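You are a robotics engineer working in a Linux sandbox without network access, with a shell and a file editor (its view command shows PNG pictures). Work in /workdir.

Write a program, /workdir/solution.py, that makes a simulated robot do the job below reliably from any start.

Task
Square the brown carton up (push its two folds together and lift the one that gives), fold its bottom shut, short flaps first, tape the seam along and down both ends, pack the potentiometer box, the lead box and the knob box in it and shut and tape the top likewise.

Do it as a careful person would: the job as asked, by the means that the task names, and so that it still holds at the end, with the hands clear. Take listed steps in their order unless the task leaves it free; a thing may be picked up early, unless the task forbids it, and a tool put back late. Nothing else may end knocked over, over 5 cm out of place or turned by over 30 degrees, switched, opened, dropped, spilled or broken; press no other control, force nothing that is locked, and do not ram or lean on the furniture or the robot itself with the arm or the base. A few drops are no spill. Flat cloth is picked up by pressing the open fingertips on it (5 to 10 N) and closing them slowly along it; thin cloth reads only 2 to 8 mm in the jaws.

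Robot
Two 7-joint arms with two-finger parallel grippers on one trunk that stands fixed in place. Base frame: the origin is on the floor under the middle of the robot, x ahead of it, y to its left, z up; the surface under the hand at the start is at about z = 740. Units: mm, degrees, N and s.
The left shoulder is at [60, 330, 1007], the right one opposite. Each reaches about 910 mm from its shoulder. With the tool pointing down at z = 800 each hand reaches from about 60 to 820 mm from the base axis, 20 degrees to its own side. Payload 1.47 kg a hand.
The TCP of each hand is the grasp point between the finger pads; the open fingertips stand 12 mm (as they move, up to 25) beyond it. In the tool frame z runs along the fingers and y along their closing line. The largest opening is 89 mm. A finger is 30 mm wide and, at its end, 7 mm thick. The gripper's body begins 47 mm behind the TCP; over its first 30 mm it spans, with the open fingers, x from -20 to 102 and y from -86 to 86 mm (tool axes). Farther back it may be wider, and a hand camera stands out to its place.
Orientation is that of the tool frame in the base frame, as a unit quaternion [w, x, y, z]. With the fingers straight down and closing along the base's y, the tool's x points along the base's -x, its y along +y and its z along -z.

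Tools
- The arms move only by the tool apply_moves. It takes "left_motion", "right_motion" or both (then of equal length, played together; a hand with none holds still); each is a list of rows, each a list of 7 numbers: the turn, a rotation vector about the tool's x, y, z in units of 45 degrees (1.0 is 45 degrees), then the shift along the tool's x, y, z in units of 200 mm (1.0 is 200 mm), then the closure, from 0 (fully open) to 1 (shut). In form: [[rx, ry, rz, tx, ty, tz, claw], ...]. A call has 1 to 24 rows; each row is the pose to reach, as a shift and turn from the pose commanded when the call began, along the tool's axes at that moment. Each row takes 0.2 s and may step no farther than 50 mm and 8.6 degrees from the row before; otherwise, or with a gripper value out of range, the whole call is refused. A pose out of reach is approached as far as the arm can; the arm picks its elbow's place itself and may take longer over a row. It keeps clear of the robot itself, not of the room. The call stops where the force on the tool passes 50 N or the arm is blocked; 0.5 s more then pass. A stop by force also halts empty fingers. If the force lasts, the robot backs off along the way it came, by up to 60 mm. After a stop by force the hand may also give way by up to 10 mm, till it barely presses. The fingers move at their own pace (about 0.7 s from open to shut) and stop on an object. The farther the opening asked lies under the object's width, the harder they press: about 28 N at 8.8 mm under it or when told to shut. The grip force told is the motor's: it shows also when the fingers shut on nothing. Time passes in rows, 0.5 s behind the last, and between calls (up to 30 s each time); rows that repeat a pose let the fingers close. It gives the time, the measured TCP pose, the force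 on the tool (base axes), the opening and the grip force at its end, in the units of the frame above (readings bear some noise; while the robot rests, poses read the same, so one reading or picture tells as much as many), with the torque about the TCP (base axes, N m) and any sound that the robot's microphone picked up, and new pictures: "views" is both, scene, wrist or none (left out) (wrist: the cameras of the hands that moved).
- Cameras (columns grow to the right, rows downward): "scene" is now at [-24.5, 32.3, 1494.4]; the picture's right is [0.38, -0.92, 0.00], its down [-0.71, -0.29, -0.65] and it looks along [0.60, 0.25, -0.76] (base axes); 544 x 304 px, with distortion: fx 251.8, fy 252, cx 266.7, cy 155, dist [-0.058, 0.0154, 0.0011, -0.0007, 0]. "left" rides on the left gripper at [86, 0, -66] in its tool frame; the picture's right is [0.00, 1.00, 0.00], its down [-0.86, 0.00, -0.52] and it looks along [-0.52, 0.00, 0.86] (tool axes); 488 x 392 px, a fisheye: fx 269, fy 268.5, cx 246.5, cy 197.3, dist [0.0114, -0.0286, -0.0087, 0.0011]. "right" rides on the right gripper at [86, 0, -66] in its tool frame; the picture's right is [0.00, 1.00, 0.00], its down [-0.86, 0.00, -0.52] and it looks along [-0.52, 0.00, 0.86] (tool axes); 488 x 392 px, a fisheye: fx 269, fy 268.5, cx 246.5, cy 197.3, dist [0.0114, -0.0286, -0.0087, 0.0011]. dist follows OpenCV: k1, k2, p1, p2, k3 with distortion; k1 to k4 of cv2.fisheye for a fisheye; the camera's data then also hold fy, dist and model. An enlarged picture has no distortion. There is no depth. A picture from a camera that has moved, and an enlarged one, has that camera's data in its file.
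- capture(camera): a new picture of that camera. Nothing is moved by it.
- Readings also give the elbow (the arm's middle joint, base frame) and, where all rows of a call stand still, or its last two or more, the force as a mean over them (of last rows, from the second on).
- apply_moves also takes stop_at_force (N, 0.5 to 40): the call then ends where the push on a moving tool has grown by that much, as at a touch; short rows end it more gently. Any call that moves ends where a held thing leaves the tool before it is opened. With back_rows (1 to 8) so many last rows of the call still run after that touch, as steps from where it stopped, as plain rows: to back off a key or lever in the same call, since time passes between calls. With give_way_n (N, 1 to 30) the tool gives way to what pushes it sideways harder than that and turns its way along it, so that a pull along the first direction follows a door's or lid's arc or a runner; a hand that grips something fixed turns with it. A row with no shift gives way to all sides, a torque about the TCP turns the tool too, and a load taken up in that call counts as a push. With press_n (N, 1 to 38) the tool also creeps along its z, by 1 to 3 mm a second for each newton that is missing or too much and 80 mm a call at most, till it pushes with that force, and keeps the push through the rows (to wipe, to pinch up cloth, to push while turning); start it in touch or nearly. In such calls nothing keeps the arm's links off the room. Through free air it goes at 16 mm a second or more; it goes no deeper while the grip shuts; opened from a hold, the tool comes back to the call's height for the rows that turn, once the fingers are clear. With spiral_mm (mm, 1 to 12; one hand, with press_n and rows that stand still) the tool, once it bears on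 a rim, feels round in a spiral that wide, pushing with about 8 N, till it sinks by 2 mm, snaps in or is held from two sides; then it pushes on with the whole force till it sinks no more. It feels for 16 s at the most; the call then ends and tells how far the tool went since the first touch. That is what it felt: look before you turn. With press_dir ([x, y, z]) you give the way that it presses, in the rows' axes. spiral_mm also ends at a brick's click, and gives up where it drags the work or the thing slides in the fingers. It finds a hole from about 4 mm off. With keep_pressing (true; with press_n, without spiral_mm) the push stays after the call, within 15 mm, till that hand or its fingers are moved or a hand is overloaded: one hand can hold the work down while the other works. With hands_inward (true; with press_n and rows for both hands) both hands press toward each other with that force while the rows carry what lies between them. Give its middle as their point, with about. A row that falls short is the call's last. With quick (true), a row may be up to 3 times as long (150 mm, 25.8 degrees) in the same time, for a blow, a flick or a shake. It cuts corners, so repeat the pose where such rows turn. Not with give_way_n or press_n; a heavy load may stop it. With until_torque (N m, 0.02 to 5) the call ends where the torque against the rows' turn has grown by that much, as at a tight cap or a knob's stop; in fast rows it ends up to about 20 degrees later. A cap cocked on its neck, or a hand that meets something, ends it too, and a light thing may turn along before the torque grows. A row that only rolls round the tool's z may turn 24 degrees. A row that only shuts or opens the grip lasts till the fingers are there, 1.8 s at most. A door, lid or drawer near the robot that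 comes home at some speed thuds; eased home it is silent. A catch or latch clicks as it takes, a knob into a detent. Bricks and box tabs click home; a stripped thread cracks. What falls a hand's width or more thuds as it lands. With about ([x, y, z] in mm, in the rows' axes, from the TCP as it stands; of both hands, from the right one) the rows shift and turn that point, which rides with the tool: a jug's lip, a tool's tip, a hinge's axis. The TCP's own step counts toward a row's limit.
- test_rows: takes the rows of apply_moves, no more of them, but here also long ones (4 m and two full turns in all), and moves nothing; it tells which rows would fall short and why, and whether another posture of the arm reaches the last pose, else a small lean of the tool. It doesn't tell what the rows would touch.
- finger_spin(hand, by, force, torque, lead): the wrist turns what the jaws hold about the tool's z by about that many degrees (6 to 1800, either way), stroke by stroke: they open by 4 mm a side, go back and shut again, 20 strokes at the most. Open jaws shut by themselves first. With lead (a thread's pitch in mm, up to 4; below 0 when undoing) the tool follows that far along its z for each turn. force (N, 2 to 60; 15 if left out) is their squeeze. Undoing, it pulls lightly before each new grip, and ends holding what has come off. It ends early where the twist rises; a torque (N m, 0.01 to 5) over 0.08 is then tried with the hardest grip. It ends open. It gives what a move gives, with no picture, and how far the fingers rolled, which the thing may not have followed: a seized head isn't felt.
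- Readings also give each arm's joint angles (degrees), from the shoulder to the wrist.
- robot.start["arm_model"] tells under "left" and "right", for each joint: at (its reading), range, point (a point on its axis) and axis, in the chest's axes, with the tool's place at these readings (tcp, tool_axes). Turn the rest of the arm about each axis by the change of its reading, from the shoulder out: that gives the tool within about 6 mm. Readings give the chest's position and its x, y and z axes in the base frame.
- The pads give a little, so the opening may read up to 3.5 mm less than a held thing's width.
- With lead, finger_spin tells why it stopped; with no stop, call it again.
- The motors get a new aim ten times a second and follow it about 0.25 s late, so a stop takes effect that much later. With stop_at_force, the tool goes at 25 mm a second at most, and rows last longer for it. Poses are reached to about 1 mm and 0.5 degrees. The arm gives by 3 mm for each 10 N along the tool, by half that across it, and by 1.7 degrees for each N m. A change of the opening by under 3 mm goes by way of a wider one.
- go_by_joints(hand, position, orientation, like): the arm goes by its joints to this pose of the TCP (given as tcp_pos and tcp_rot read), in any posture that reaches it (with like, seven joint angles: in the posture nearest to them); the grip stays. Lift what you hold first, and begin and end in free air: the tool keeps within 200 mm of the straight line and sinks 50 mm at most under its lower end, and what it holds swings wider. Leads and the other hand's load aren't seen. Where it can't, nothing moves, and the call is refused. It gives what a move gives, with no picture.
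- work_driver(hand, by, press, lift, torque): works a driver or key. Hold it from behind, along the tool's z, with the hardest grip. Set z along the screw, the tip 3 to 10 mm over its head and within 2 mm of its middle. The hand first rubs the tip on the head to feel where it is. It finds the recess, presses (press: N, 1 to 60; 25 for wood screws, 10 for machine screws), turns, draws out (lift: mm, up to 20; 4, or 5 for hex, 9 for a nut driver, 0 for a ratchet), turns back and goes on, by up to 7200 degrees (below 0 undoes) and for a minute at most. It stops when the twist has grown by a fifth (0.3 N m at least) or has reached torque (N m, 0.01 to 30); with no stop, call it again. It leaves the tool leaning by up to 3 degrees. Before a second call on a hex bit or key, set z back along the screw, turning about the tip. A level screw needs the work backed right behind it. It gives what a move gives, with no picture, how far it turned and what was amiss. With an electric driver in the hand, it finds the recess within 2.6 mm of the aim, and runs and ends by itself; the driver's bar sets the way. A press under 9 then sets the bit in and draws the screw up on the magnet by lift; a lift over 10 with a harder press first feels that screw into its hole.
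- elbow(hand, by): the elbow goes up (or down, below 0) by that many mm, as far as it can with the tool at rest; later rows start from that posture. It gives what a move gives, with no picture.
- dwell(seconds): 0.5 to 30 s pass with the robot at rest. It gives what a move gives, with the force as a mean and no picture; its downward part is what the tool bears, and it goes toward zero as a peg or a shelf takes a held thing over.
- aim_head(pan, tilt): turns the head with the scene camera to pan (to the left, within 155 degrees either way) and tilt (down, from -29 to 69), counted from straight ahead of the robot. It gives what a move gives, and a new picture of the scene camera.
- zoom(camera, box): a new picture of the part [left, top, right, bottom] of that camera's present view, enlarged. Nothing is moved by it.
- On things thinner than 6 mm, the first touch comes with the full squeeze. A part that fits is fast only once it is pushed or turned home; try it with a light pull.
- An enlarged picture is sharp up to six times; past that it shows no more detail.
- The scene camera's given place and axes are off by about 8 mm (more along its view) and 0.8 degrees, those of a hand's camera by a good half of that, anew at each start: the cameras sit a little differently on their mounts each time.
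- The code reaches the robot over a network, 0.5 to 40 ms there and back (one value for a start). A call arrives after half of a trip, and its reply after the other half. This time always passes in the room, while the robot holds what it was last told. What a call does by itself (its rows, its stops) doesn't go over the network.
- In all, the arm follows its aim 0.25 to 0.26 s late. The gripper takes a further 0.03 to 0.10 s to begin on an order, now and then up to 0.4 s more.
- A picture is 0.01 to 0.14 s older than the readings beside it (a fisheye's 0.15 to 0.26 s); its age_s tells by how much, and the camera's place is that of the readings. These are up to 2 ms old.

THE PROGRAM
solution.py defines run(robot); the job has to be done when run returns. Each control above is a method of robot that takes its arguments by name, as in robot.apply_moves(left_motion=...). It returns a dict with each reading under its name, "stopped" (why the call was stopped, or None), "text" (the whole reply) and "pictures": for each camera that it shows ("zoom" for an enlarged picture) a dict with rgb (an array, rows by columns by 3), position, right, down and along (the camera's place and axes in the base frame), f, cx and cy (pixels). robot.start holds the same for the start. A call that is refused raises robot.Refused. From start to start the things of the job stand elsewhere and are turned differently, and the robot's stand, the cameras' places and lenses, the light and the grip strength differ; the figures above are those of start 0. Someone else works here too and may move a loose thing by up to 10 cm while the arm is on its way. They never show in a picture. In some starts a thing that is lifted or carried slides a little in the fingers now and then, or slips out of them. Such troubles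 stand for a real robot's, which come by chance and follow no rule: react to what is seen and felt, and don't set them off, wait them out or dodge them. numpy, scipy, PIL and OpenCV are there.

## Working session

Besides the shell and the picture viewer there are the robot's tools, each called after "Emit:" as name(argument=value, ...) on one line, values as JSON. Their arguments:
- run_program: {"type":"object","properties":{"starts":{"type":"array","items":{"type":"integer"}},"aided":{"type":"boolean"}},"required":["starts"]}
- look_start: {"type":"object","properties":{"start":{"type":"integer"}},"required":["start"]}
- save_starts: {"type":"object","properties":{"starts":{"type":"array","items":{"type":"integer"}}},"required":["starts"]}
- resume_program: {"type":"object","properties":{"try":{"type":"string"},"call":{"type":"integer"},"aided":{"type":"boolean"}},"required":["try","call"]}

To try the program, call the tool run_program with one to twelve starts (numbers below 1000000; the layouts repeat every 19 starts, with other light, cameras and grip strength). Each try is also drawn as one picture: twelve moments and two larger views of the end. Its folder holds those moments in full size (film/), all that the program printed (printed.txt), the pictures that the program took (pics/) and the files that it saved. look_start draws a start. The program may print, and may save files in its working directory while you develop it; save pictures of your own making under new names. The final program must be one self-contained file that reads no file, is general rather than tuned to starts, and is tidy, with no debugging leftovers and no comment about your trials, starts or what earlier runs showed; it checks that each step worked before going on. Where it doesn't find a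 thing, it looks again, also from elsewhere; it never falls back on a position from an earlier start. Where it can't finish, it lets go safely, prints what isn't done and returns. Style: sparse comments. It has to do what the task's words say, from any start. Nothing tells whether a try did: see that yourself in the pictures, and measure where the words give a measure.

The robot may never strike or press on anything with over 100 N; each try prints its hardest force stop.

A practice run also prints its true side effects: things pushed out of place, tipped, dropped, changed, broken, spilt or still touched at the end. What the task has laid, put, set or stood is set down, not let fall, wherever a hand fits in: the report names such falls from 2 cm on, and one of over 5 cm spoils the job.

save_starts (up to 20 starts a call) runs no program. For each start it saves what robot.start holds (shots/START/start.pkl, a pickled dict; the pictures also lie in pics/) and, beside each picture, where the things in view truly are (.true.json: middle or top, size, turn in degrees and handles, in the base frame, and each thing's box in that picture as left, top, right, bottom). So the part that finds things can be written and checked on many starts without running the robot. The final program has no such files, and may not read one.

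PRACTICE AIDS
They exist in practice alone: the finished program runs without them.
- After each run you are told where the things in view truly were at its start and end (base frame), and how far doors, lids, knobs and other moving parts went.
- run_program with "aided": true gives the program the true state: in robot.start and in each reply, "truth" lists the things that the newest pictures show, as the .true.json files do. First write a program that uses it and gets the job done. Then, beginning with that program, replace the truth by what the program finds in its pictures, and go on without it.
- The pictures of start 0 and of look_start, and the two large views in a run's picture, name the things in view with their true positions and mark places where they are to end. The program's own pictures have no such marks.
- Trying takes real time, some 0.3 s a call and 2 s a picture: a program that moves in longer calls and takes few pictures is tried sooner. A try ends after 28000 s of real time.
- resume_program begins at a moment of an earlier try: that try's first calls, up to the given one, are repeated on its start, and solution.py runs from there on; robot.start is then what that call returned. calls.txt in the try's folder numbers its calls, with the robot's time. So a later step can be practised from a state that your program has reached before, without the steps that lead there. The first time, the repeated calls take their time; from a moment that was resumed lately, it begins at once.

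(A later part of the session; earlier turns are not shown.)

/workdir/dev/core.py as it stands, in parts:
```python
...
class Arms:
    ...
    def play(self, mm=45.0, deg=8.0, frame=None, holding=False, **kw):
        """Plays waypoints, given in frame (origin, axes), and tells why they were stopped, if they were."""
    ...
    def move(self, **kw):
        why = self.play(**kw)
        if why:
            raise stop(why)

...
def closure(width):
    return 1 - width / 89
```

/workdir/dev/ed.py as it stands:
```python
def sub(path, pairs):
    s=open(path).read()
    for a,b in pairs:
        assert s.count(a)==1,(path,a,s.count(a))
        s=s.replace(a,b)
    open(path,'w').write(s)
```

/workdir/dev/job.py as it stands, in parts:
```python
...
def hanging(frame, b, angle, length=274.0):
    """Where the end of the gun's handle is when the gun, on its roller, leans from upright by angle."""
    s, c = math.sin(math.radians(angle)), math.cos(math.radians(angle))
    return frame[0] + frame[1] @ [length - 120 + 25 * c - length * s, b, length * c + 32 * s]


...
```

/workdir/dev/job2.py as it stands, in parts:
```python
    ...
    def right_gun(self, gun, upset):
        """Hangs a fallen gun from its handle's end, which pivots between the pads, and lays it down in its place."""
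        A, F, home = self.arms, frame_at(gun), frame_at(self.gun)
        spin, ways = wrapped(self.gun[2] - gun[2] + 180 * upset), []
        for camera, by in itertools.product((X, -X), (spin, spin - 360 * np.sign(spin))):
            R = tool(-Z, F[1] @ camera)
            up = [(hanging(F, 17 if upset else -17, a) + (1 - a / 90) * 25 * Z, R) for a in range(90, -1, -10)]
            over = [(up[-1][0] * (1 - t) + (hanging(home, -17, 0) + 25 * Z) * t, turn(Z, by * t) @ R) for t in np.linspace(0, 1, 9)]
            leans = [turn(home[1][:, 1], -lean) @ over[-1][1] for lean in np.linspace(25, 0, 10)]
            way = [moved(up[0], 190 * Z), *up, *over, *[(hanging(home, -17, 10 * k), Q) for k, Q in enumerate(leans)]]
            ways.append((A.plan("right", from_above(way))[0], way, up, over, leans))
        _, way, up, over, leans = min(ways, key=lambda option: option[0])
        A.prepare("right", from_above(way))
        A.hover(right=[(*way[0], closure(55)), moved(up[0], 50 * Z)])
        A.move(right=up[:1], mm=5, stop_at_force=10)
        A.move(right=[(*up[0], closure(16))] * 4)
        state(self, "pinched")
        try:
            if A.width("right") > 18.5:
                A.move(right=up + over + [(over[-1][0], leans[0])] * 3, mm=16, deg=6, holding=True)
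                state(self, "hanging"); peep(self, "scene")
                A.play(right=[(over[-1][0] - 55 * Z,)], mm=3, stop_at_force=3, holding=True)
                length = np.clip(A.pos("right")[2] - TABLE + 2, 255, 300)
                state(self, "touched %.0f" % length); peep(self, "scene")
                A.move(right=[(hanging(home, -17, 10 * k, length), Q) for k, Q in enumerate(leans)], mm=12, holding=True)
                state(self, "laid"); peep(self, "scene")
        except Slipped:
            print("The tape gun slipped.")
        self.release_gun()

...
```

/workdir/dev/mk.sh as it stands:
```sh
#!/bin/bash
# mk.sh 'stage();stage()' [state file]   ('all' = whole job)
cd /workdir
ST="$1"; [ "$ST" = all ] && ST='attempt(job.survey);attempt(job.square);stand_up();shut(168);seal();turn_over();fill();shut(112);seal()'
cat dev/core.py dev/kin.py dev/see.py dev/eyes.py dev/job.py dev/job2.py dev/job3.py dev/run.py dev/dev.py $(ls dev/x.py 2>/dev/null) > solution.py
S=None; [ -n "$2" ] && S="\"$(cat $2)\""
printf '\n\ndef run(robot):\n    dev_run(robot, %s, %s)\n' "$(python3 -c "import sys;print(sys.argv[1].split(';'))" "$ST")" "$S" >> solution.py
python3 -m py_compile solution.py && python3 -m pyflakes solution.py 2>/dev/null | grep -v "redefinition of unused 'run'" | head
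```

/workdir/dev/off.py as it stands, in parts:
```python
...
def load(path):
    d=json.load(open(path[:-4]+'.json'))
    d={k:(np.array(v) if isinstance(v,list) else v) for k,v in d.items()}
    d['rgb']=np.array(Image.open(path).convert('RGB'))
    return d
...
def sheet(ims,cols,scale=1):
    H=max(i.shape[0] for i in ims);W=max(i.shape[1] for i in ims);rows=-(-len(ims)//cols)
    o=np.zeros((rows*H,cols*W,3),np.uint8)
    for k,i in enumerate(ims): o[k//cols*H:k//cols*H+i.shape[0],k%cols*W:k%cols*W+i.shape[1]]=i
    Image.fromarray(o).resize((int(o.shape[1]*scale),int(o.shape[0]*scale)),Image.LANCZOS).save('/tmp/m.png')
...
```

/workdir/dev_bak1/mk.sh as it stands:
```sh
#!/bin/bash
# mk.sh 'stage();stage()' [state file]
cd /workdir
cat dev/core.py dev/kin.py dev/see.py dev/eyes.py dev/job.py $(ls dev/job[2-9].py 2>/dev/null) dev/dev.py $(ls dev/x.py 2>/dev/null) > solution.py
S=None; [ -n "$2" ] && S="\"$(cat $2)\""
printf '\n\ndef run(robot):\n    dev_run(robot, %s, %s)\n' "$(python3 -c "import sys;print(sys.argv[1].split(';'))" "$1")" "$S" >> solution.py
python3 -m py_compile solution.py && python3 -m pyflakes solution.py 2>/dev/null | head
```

View /workdir/runs/056_start3/film.png

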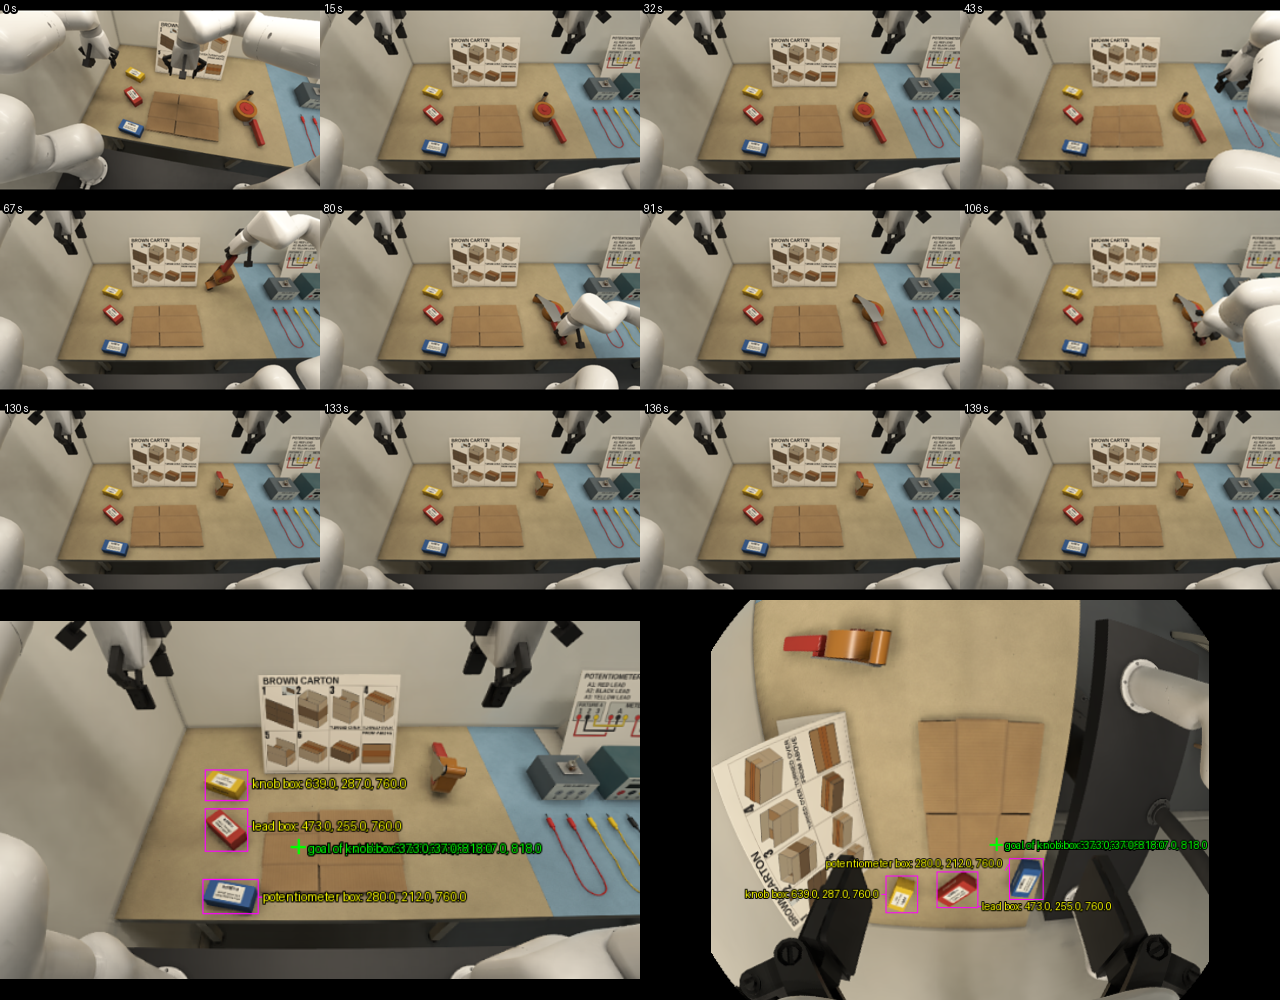

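```bash
cd /workdir; cat > /tmp/e.py <<'E'
exec(open('/workdir/dev/ed.py').read())
sub('dev/job2.py',[('np.linspace(25, 0, 10)]','np.linspace(32, 0, 10)]'),
('A.move(right=[(*up[0], closure(16))] * 4)','A.move(right=[(*up[0], 1.0)] * 2)'),
('''                A.move(right=[(hanging(home, -17, 10 * k, length), Q) for k, Q in enumerate(leans)], mm=12, holding=True)
''','''                down = [(hanging(home, -17, 10 * k, length), Q) for k, Q in enumerate(leans)]
                A.move(right=down[:-1], mm=12, holding=True)
                A.play(right=down[-1:], mm=4, stop_at_force=5, holding=True)
''')])
E
python3 /tmp/e.py
dev/mk.sh all
```

```text
(no output)
```

Emit:
run_program(starts=[1,4], aided=true)

```text
start 1: the program ran to its end; ended at 950 s after 552 calls; force stops 0; side effects: none; picture: runs/057_start1/film.png
truly, at the start (base frame, mm): potentiometer box middle [474.0, 269.0, 760.0], turned -62.0 degrees; brown carton inside top [489.0, 66.0, 818.0], turned -101.0 degrees; lead box middle [701.0, 204.0, 760.0], turned -17.0 degrees; knob box middle [679.0, 357.0, 760.0], turned -95.0 degrees; brown carton back bottom flap middle [418.0, -73.0, 751.0], turned to 0.0 degrees (shut 90.0, open 0.0); brown carton back wall middle [505.0, -90.0, 751.0], turned to 178.0 degrees (shut 90.0, open 0.0); brown carton front bottom flap middle [446.0, 74.0, 742.0], turned to 0.0 degrees (shut 90.0, open 0.0); brown carton left bottom flap middle [456.0, 108.0, 748.0], turned to 0.0 degrees (shut 90.0, open 0.0); brown carton left wall middle [539.0, 92.0, 748.0], turned to 2.0 degrees (shut 90.0, open 0.0); brown carton back top flap middle [593.0, -106.0, 751.0], turned to 0.0 degrees (shut 90.0, open 0.0); brown carton front top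 flap middle [620.0, 41.0, 742.0], turned to 0.0 degrees (shut 90.0, open 0.0); brown carton left top flap middle [623.0, 76.0, 748.0], turned to 0.0 degrees (shut 90.0, open 0.0); red tape gun middle [547.0, -374.0, 769.0], turned 10.0 degrees
truly, at the end (base frame, mm): brown carton middle [511.0, -41.0, 792.0], turned 179.0 degrees; potentiometer box middle [544.0, 36.0, 767.0], turned -93.0 degrees; lead box middle [476.0, 31.0, 767.0], turned -92.0 degrees; knob box middle [508.0, 39.0, 806.0], turned -89.0 degrees; brown carton back top flap middle [507.0, 75.0, 844.0], turned to 89.3 degrees (shut 90.0, open 0.0); brown carton right top flap middle [436.0, 40.0, 839.0], turned to 89.7 degrees (shut 90.0, open 0.0)
truly, parts that move: brown carton back bottom flap turns from 90 (shut) to 0 (open) degrees: 0 at the start, 0 to 90.6 on the way, 90 at the end; brown carton back wall turns from 90 (shut) to 0 (open) degrees: 178 at the start, 45 to 178 on the way, 92.6 at the end; brown carton front bottom flap turns from 90 (shut) to 0 (open) degrees: 0 at the start, 0 to 90.4 on the way, 90 at the end; brown carton left bottom flap turns from 90 (shut) to 0 (open) degrees: 0 at the start, 0 to 159.6 on the way, 89.7 at the end; brown carton left wall turns from 90 (shut) to 0 (open) degrees: 2 at the start, 2 to 135 on the way, 87.4 at the end; brown carton back top flap turns from 90 (shut) to 0 (open) degrees: 0 at the start, -70.5 to 89.4 on the way, 89.3 at the end; brown carton front top flap turns from 90 (shut) to 0 (open) degrees: 0 at the start, -71 to 89.5 on the way, 89.4 at the end; brown carton left top flap turns from 90 (shut) to 0 (open) degrees: 0 at the start, -0.4 to 105.6 on the way, 89.7 at the end
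 F[0.0, -0.2, 0.3] w89 r e[-1, 0, 0] F[0.8, 0.3, -0.1] w22
in hand [ 5.3 -0.9 -1.9] 0.32 centre err [-3.6  0.1  1.2] handle [-97.2 -16.4  30.6]
unmoved? scene 0.23 [0.2, 0.3, 0.1] [0.23]
unmoved? left 0.87 [2.6, 0.8, 0.2] [0.87]
  held t=851 l e[1, -2, 5] F[0.0, -0.9, 8.0] w46 r e[0, 0, -1] F[-0.3, 0.6, -4.3] w22
    carton [] btf=88 fbf=90 ftf=87 ltf=90 lw=87 rtf=90 rw=87 [0.87]
    roll 114 -12 felt 3.8 off [1.4 0. ] F [4 0 1] L [0 0 9] rip
    roll 114 -12 felt 4.2 off [0. 0.] F [ 4  1 -1] L [0 0 8] 
    roll 114 0 felt 5.2 off [0.4 0. ] F [ 5  1 -1] L [-1  0  8] snap, rip
    roll 114 22 felt 4.5 off [-0.5  0. ] F [ 4 -1 -1] L [-1  0  8] rip
    roll 114 42 felt 5.6 off [0.6 0. ] F [6 2 1] L [-1  0  7] rip
    roll 100 53 felt 0.4 off [ 0.6 -1.9] F [0 0 0] L [-1  0  8] rip
    roll 100 53 felt 2.0 off [ 0.6 -3.2] F [0 0 2] L [0 0 8] 
    roll 100 53 felt 5.1 off [ 0.6 -3.5] F [-1  0  5] L [-1  0  7] 
    roll 85 53 felt 6.5 off [ 0.6 -3.7] F [2 0 6] L [-1  0  7] rip
    roll 60 53 felt 6.9 off [ 0.6 -3.7] F [ 1 -1  7] L [0 0 7] rip
    roll 35 53 felt 5.8 off [ 0.6 -4.2] F [1 0 6] L [-2  0  7] rip
    roll 10 53 felt 4.9 off [ 0.6 -4.6] F [0 0 5] L [0 0 0] rip
    roll -15 53 felt 7.0 off [ 0.6 -4. ] F [1 1 7] L [0 0 0] rip, rip
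    roll -40 53 felt 6.5 off [ 0.6 -3.6] F [0 0 6] L [-1  0 -1] rip
    roll -65 53 felt 7.1 off [ 0.6 -2.5] F [-1 -1  7] L [-1  0 -1] rip
    roll -85 53 felt 6.0 off [ 0.6 -2.5] F [1 0 6] L [0 0 1] rip, rip
  backed t=904 l e[1, 1, 1] F[3.6, -0.9, -1.3] w89 r e[-1, 1, 4] F[0.0, -1.4, 2.8] w22
    carton [] btf=89 fbf=90 ftf=90 ltf=90 lw=87 rtf=90 rw=87 [0.87]
    roll -100 53 felt 4.0 off [ 3.  -3.1] F [1 0 4] L [1 0 0] 
    roll -114 42 felt 3.5 off [ 4.  -3.1] F [-4  0  0] L [ 2 -1  0] rip
    roll -114 28 felt 3.2 off [ 5.2 -3.1] F [-3  0  0] L [2 0 0] 
    roll -114 10 felt 3.3 off [ 6.4 -3.1] F [-3  1  1] L [ 2 -1  0] rip
    roll -114 -2 felt 5.0 off [ 5.9 -3.1] F [-5  0  1] L [ 4 -1  1] snap, rip
    roll -114 -12 felt 4.3 off [ 6.1 -3.1] F [-4  0  0] L [ 3 -1  0] 
  tilt 46 heard: rip, snap t=915 l e[1, 1, 0] F[2.9, -0.3, -1.0] w89 r e[-2, 0, 0] F[-3.0, 0.5, -5.3] w22
  gun down -1.7 t=943 l e[0, -1, 0] F[-0.5, 0.9, 0.3] w89 r e[0, 0, 0] F[-0.6, -0.4, -2.9] w22
carton [507.8, 35.6, -1.4, 2.5, 90.0, 90.0, 86.3, 90.5] btf=89 rtf=90 [0.66]
tape on seam [5.400000095367432, 5.699999809265137] [0.66]
tape on near wall [4.900000095367432, 5.300000190734863] [0.66]
tape gun [542.5, -368.8, 11.1] [0.62]
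== end: call 552 t=950

start 4: the program ran to its end; ended at 834 s after 464 calls; force stops 0; side effects: none; picture: runs/057_start4/film.png
truly, at the start (base frame, mm): brown carton middle [427.0, 153.0, 742.0], turned -94.0 degrees; potentiometer box middle [356.0, 445.0, 760.0], turned -150.0 degrees; brown carton inside top [382.0, 156.0, 818.0], turned -94.0 degrees; lead box middle [499.0, 401.0, 760.0], turned 47.0 degrees; knob box middle [619.0, 473.0, 760.0], turned -107.0 degrees; brown carton back wall middle [415.0, 4.0, 751.0], turned to 178.0 degrees (shut 90.0, open 0.0); brown carton back top flap middle [504.0, -3.0, 751.0], turned to 0.0 degrees (shut 90.0, open 0.0); brown carton left wall middle [430.0, 188.0, 748.0], turned to 2.0 degrees (shut 90.0, open 0.0); brown carton front top flap middle [515.0, 146.0, 742.0], turned to 0.0 degrees (shut 90.0, open 0.0); brown carton left top flap middle [514.0, 182.0, 748.0], turned to 0.0 degrees (shut 90.0, open 0.0); brown carton back bottom flap middle [327.0, 10.0, 751.0], turned to 0.0 degrees (shut 90.0, open 0.0); brown carton front bottom flap middle [338.0, 160.0, 742.0], turned to 0.0 degrees (shut 90.0, open 0.0); brown carton left bottom flap middle [345.0, 195.0, 748.0], turned to 0.0 degrees (shut 90.0, open 0.0); red tape gun middle [509.0, -178.0, 769.0], turned -2.0 degrees; carton leaflet middle [817.0, -50.0, 873.0], turned -98.0 degrees
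truly, at the end (base frame, mm): brown carton middle [511.0, -37.0, 792.0], turned 178.0 degrees; potentiometer box middle [542.0, 40.0, 767.0], turned -91.0 degrees; lead box middle [476.0, 39.0, 767.0], turned -91.0 degrees; knob box middle [511.0, 44.0, 806.0], turned -89.0 degrees; brown carton back top flap middle [508.0, 78.0, 843.0], turned to 89.9 degrees (shut 90.0, open 0.0); brown carton right top flap middle [436.0, 43.0, 839.0], turned to 89.7 degrees (shut 90.0, open 0.0)
truly, parts that move: brown carton back wall turns from 90 (shut) to 0 (open) degrees: 178 at the start, 45 to 178 on the way, 92.6 at the end; brown carton back top flap turns from 90 (shut) to 0 (open) degrees: 0 at the start, -71.9 to 90 on the way, 89.9 at the end; brown carton left wall turns from 90 (shut) to 0 (open) degrees: 2 at the start, 2 to 135 on the way, 87.4 at the end; brown carton front top flap turns from 90 (shut) to 0 (open) degrees: 0 at the start, -71.8 to 90 on the way, 90 at the end; brown carton left top flap turns from 90 (shut) to 0 (open) degrees: 0 at the start, 0 to 106.1 on the way, 89.7 at the end; brown carton back bottom flap turns from 90 (shut) to 0 (open) degrees: 0 at the start, 0 to 90.6 on the way, 90 at the end; brown carton front bottom flap turns from 90 (shut) to 0 (open) degrees: 0 at the start, 0 to 90.4 on the way, 90 at the end; brown carton left bottom flap turns from 90 (shut) to 0 (open) degrees: 0 at the start, 0 to 161.8 on the way, 89.7 at the end
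 l e[0, -1, 4] F[2.5, -1.0, 9.2] w46 r e[0, 0, 0] F[0.0, -0.2, -4.2] w22
    carton [] btf=89 fbf=90 ftf=89 ltf=90 rtf=90 rw=87 [0.87]
    roll 114 -12 felt 3.5 off [0.9 0. ] F [4 0 0] L [-1  0  8] 
    roll 114 -12 felt 4.3 off [-0.4  0. ] F [ 4 -1  1] L [-1  1  9] rip
    roll 114 0 felt 6.2 off [1.7 0. ] F [6 0 1] L [0 1 8] snap, rip
    roll 114 22 felt 3.9 off [-0.2  0. ] F [4 0 1] L [-1  0  9] rip
    roll 114 42 felt 4.4 off [-1.3  0. ] F [4 0 1] L [-2  0  9] rip
    roll 100 53 felt 1.0 off [-1.3 -1.7] F [ 0 -1  1] L [0 0 8] rip
    roll 100 53 felt 1.3 off [-1.3 -3.3] F [0 1 1] L [-2  1  8] 
    roll 100 53 felt 1.1 off [-1.3 -4.9] F [ 0 -1  1] L [-2  1  8] 
    roll 100 53 felt 5.9 off [-1.3 -4.9] F [ 1 -1  6] L [0 0 9] 
    roll 85 53 felt 6.3 off [-1.3 -5.2] F [2 0 6] L [-1  0  8] rip
    roll 60 53 felt 7.4 off [-1.3 -5. ] F [0 0 7] L [-1  0  8] rip, rip
    roll 35 53 felt 8.1 off [-1.3 -4.7] F [ 1 -1  8] L [-1  0  8] rip
    roll 10 53 felt 7.1 off [-1.3 -4.2] F [ 1 -1  7] L [-1  0 -1] rip
    roll -15 53 felt 7.6 off [-1.3 -3.2] F [ 1 -1  8] L [0 0 0] rip, rip
    roll -40 53 felt 6.9 off [-1.3 -2.5] F [ 0 -1  7] L [ 0 -1  1] rip
    roll -65 53 felt 6.7 off [-1.3 -1.8] F [ 0 -1  7] L [0 1 0] rip, rip
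    roll -85 53 felt 6.1 off [-1.3 -1.7] F [ 1 -1  6] L [0 0 1] rip
  backed t=787 l e[1, 1, 1] F[2.5, -0.9, 0.4] w89 r e[0, -1, 1] F[-2.0, -0.8, 0.4] w22
    carton [] true [509.5  35.5 792. ] front [514. -41.] yaw -179.0 btf=90 bw=93 fbf=90 ftf=90 ltf=90 rtf=90 rw=87 [0.87]
    roll -100 53 felt 3.8 off [ 3.  -2.5] F [0 1 4] L [3 0 0] 
    roll -114 42 felt 2.1 off [ 5.3 -2.5] F [-2 -1  0] L [ 2 -1 -1] rip
    roll -114 42 felt 3.4 off [ 6.4 -2.5] F [-3  0  0] L [3 0 1] 
    roll -114 28 felt 4.8 off [ 6.1 -2.5] F [-5 -1  0] L [ 3  0 -1] rip
    roll -114 10 felt 2.3 off [ 8.2 -2.5] F [-2 -1  0] L [3 0 0] 
    roll -114 10 felt 4.4 off [ 8.3 -2.5] F [-4 -1  1] L [2 0 0] rip
    roll -114 -2 felt 5.2 off [ 7.6 -2.5] F [-5  0  1] L [ 4  0 -1] snap, rip
    roll -114 -12 felt 4.2 off [ 7.9 -2.5] F [-4  0  0] L [3 0 0] rip
  tilt 46 heard: snap t=800 l e[1, 1, 1] F[3.9, 0.2, -1.7] w89 r e[-1, 0, -3] F[-5.0, -0.7, -5.2] w22
  gun down -2.2 t=828 l e[0, 0, 0] F[1.0, -0.1, -0.1] w89 r e[0, 0, 0] F[-0.7, -0.4, -2.6] w22
carton [508.7, 38.9, -1.7, 2.7, 90.0, 90.0, 86.0, 90.9] btf=90 rtf=90 [0.64]
tape on seam [5.5, 5.699999809265137] [0.64]
tape on near wall [6.5, 6.699999809265137] [0.64]
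tape gun [510.7, -174.9, -2.4] [0.59]
== end: call 464 t=834
```

```bash
cd /workdir; cp -r dev dev_bak2; grep -n "Trouble\|at \|==\|snap\|slide\|tape on" runs/057_start1/printed.txt | cut -c1-170; echo; grep -n "Trouble\|at \|==\|snap\|slide\|tape on" runs/057_start4/printed.txt | cut -c1-170
```

```text
1:== 0_survey: call 0 t=0
6:== 1_square: call 28 t=30
9:slide to [529.3, -49.4, -9.8] [0.87]
24:== 2_stand_up: call 79 t=133
41:== 3_shut168: call 126 t=207
52:== 4_seal: call 152 t=264
88:  tilt 50 heard: snap t=360 l e[1, -1, 0] F[5.3, 0.5, 0.4] w89 r e[-2, 0, 1] F[-5.2, -0.1, -2.9] w22
91:tape on seam [5.599999904632568, 5.699999809265137] [0.74]
92:tape on near wall [-0.20000000298023224, -0.10000000149011612] [0.74]
93:Trouble: the tape can't be seen all along the near wall
94:    at tape:1309 call 221
130:  tilt 46 heard: snap t=486 l e[1, 0, 0] F[4.3, 1.0, 1.0] w89 r e[-1, 0, -1] F[-3.7, -0.4, -4.5] w22
133:tape on seam [5.400000095367432, 5.800000190734863] [0.78]
134:tape on near wall [6.900000095367432, 7.599999904632568] [0.78]
136:== 5_turn_over: call 294 t=519
153:== 6_fill: call 343 t=594
192:== 7_shut112: call 453 t=747
205:== 8_seal: call 483 t=822
217:    roll 114 0 felt 5.2 off [0.4 0. ] F [ 5  1 -1] L [-1  0  8] snap, rip
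237:    roll -114 -2 felt 5.0 off [ 5.9 -3.1] F [-5  0  1] L [ 4 -1  1] snap, rip
239:  tilt 46 heard: rip, snap t=915 l e[1, 1, 0] F[2.9, -0.3, -1.0] w89 r e[-2, 0, 0] F[-3.0, 0.5, -5.3] w22
242:tape on seam [5.400000095367432, 5.699999809265137] [0.66]
243:tape on near wall [4.900000095367432, 5.300000190734863] [0.66]
245:== end: call 552 t=950

1:== 0_survey: call 0 t=0
6:== 1_square: call 28 t=31
19:== 2_stand_up: call 63 t=111
36:== 3_shut168: call 109 t=184
47:== 4_seal: call 135 t=240
81:  tilt 46 heard: snap t=334 l e[1, 2, 2] F[4.3, 0.1, -1.0] w89 r e[-2, -1, -3] F[-5.0, -0.5, -4.0] w22
84:tape on seam [5.699999809265137, 5.800000190734863] [0.68]
85:tape on near wall [7.099999904632568, 7.199999809265137] [0.68]
87:== 5_turn_over: call 203 t=370
104:== 6_fill: call 251 t=446
138:Trouble: a move was stopped: stopped in row 7 (left hand): the held thing left the tool; the commanded pose is now the measured one
139:    at pack:1405 hover:192 move:189 call 332
153:== 7_shut112: call 362 t=627
166:== 8_seal: call 392 t=702
178:    roll 114 0 felt 6.2 off [1.7 0. ] F [6 0 1] L [0 1 8] snap, rip
201:    roll -114 -2 felt 5.2 off [ 7.6 -2.5] F [-5  0  1] L [ 4  0 -1] snap, rip
203:  tilt 46 heard: snap t=800 l e[1, 1, 1] F[3.9, 0.2, -1.7] w89 r e[-1, 0, -3] F[-5.0, -0.7, -5.2] w22
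206:tape on seam [5.5, 5.699999809265137] [0.64]
207:tape on near wall [6.5, 6.699999809265137] [0.64]
209:== end: call 464 t=834
```

View /workdir/runs/057_start1/film.png

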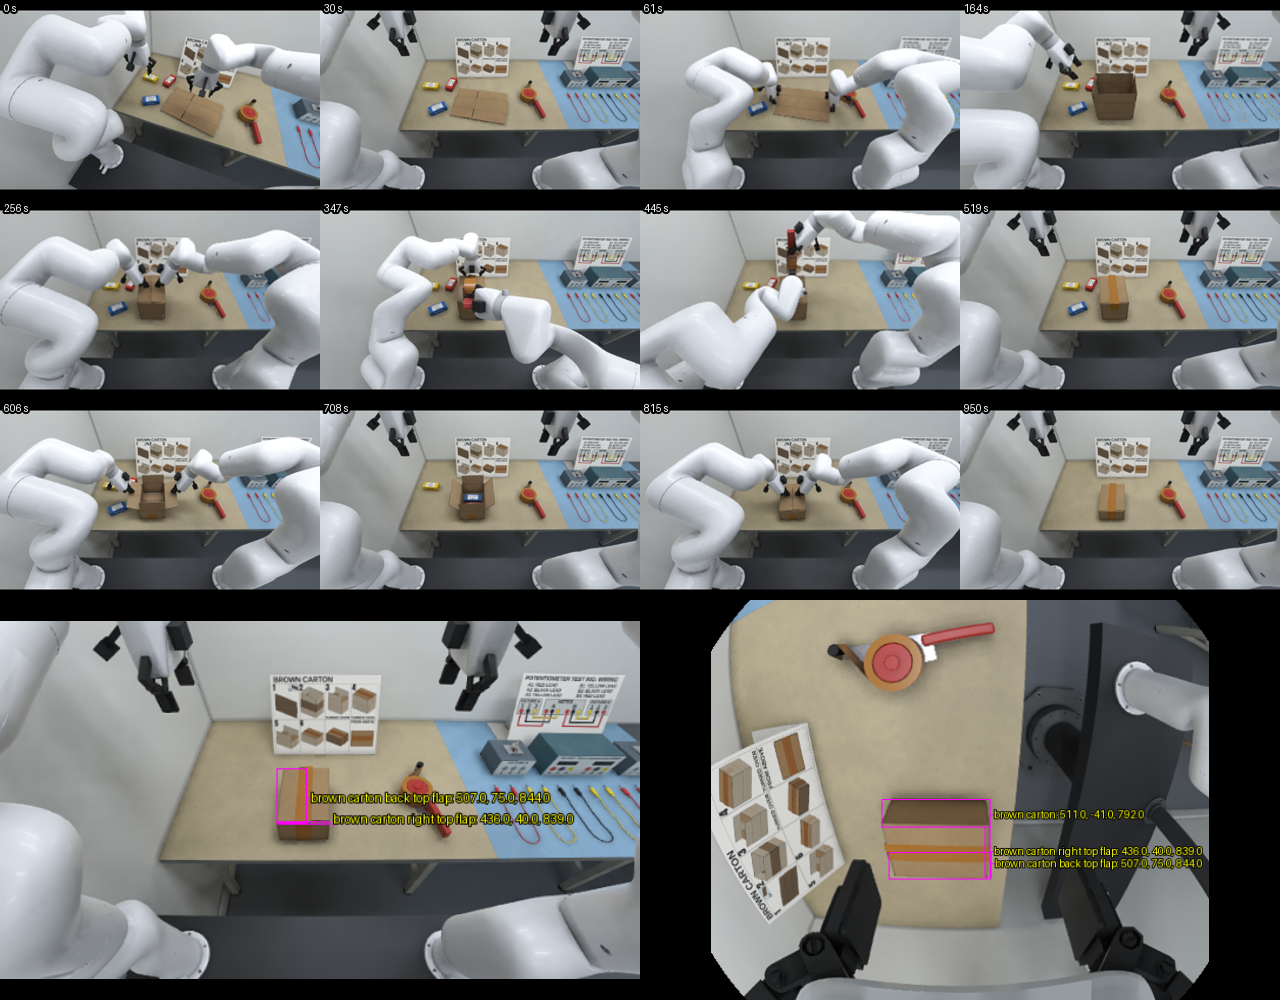

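```bash
cd /workdir; sed -n '52,92p' runs/057_start1/printed.txt | cut -c1-150; cat > /tmp/a.py <<'E'
exec(open('/workdir/dev/off.py').read())
import os
def zooms(run):
    return sorted(f for f in glob.glob('/workdir/runs/%s/pics/*_zoom.png'%run))
ims=[]
for run,calls in (('057_start1',(221,292,550)),('057_start4',(201,462))):
    L=[l.split() for l in open('/workdir/runs/%s/calls.txt'%run)]
    Z_=zooms(run); idx=[int(l[0]) for l in L if l[-1]=='zoom']
    for c in calls:
        k=max(i for i,n in enumerate(idx) if n<=c); print(idx[k],Z_[k]); ims.append(load(Z_[k])['rgb'])
sheet(ims,2,1)
E
python3 /tmp/a.py
```

```text
== 4_seal: call 152 t=264
carton [511.5, 37.0, -0.1, -3.0, 90.0, 90.0, 43.5, 40.2] true [512.5  37.  866. ] front [509. -40.] yaw 0.0 bbf=44 bw=93 fbf=41 lbf=92 lw=87 rbf=100 [
tape gun [546.2, -371.4, 10.3] [0.64]
unmoved? right 0.38 [2.1, -1.1, 1.0] [0.38]
  gripped t=272 l e[-1, 0, -1] F[-0.6, 0.6, -0.2] w89 r e[0, -1, 0] F[0.3, -2.1, 3.1] w22
in hand [ 3.9 -1.6 -1.2] 0.32 centre err [-3.4 -0.1  1.8] handle [-96.8 -17.2  30.9]
unmoved? scene 0.32 [0.3, 0.1, 0.1] [0.32]
  held t=292 l e[2, -2, 4] F[2.6, 1.5, 10.0] w46 r e[0, 0, 0] F[0.1, -0.2, -4.0] w22
    carton [] true [513.5  37.  866. ] front [510. -40.] yaw 0.0 bbf=89 btf=1 bw=93 fbf=88 ftf=-0 lbf=92 lw=87 rw=87 [0.32]
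    roll 114 -12 felt 1.5 off [-2.6  0. ] F [2 0 1] L [1 0 8] 
    roll 114 -12 felt 3.6 off [-5.1  0. ] F [4 1 0] L [-2  1  9] 
    roll 114 0 felt 4.7 off [-5.6  0. ] F [ 5  1 -1] L [-4  1  9] rip
    roll 114 22 felt 4.8 off [-6.  0.] F [5 0 1] L [-3  1  9] rip
    roll 114 42 felt 5.2 off [-5.6  0. ] F [ 5  1 -1] L [-4  1  9] rip
    roll 100 53 felt 1.3 off [-5.6 -1.6] F [0 1 1] L [-3  1  9] rip
    roll 100 53 felt -0.0 off [-5.6 -3.6] F [-1  1  0] L [-2  0  9] 
    roll 100 53 felt 2.4 off [-5.6 -4.8] F [0 2 2] L [-2  1  8] 
    roll 100 53 felt 5.1 off [-5.6 -5.1] F [-2  1  5] L [-3  1  8] 
    roll 85 53 felt 7.8 off [-5.6 -4.8] F [0 2 8] L [-1 -1  8] rip
    roll 60 53 felt 8.5 off [-5.6 -4.3] F [0 0 8] L [-2  0  9] rip
    roll 35 53 felt 8.1 off [-5.6 -3.9] F [0 0 8] L [-2  0  8] rip
    roll 10 53 felt 5.8 off [-5.6 -4. ] F [-1  0  6] L [-1  0 -1] rip
    roll -15 53 felt 7.8 off [-5.6 -2.9] F [0 1 8] L [-1  0  0] rip
    roll -40 53 felt 6.8 off [-5.6 -2.3] F [-1  0  7] L [1 0 0] rip, rip
    roll -65 53 felt 7.0 off [-5.6 -1.3] F [-1  1  7] L [0 1 0] rip
    roll -85 53 felt 6.2 off [-5.6 -1. ] F [-1  2  6] L [0 0 0] rip
  backed t=347 l e[0, -2, 0] F[0.8, -0.2, 1.0] w88 r e[-1, 0, 3] F[0.1, -0.1, 1.0] w22
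    carton [] true [510.  37. 866.] front [507. -40.] yaw 0.0 bbf=90 btf=0 bw=93 fbf=90 ftf=0 lbf=92 lw=87 rw=87 [0.32]
    roll -100 53 felt 3.9 off [ 3.  -1.7] F [-1  0  4] L [1 0 0] rip
    roll -114 42 felt 9.0 off [-1.  -1.7] F [-9  1  8] L [ 4  0 -1] 
    roll -114 28 felt 2.0 off [ 1.4 -1.7] F [-2  0  0] L [1 0 0] rip
    roll -114 28 felt 4.0 off [ 1.9 -1.7] F [-4  0  1] L [4 0 0] 
    roll -114 10 felt 4.2 off [ 2.2 -1.7] F [-4  1  1] L [2 0 0] 
    roll -114 -2 felt 4.1 off [ 2.6 -1.7] F [-4  1  1] L [3 0 0] 
    roll -114 -12 felt 4.0 off [ 3.  -1.7] F [-4  1  2] L [3 0 0] 
  tilt 46  t=358 l e[1, -1, 0] F[2.8, 0.2, 0.7] w89 r e[-1, 0, 1] F[-3.3, 0.9, -4.5] w22
  tilt 50 heard: snap t=360 l e[1, -1, 0] F[5.3, 0.5, 0.4] w89 r e[-2, 0, 1] F[-5.2, -0.1, -2.9] w22
  gun down -1.5 t=388 l e[0, 0, 0] F[-0.3, -0.3, -0.6] w89 r e[0, 0, 0] F[-0.8, 0.0, -1.9] w22
carton [510.2, 33.6, 2.3, -2.7, 90.0, 90.0, 91.7, 87.2] true [511.  34. 866.] front [511. -43.] yaw 2.0 bbf=90 bw=93 fbf=90 lbf=92 lw=87 rbf=100 [0.74
tape on seam [5.599999904632568, 5.699999809265137] [0.74]
tape on near wall [-0.20000000298023224, -0.10000000149011612] [0.74]
221 /workdir/runs/057_start1/pics/256_zoom.png
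292 /workdir/runs/057_start1/pics/331_zoom.png
550 /workdir/runs/057_start1/pics/595_zoom.png
201 /workdir/runs/057_start4/pics/235_zoom.png
462 /workdir/runs/057_start4/pics/506_zoom.png
```

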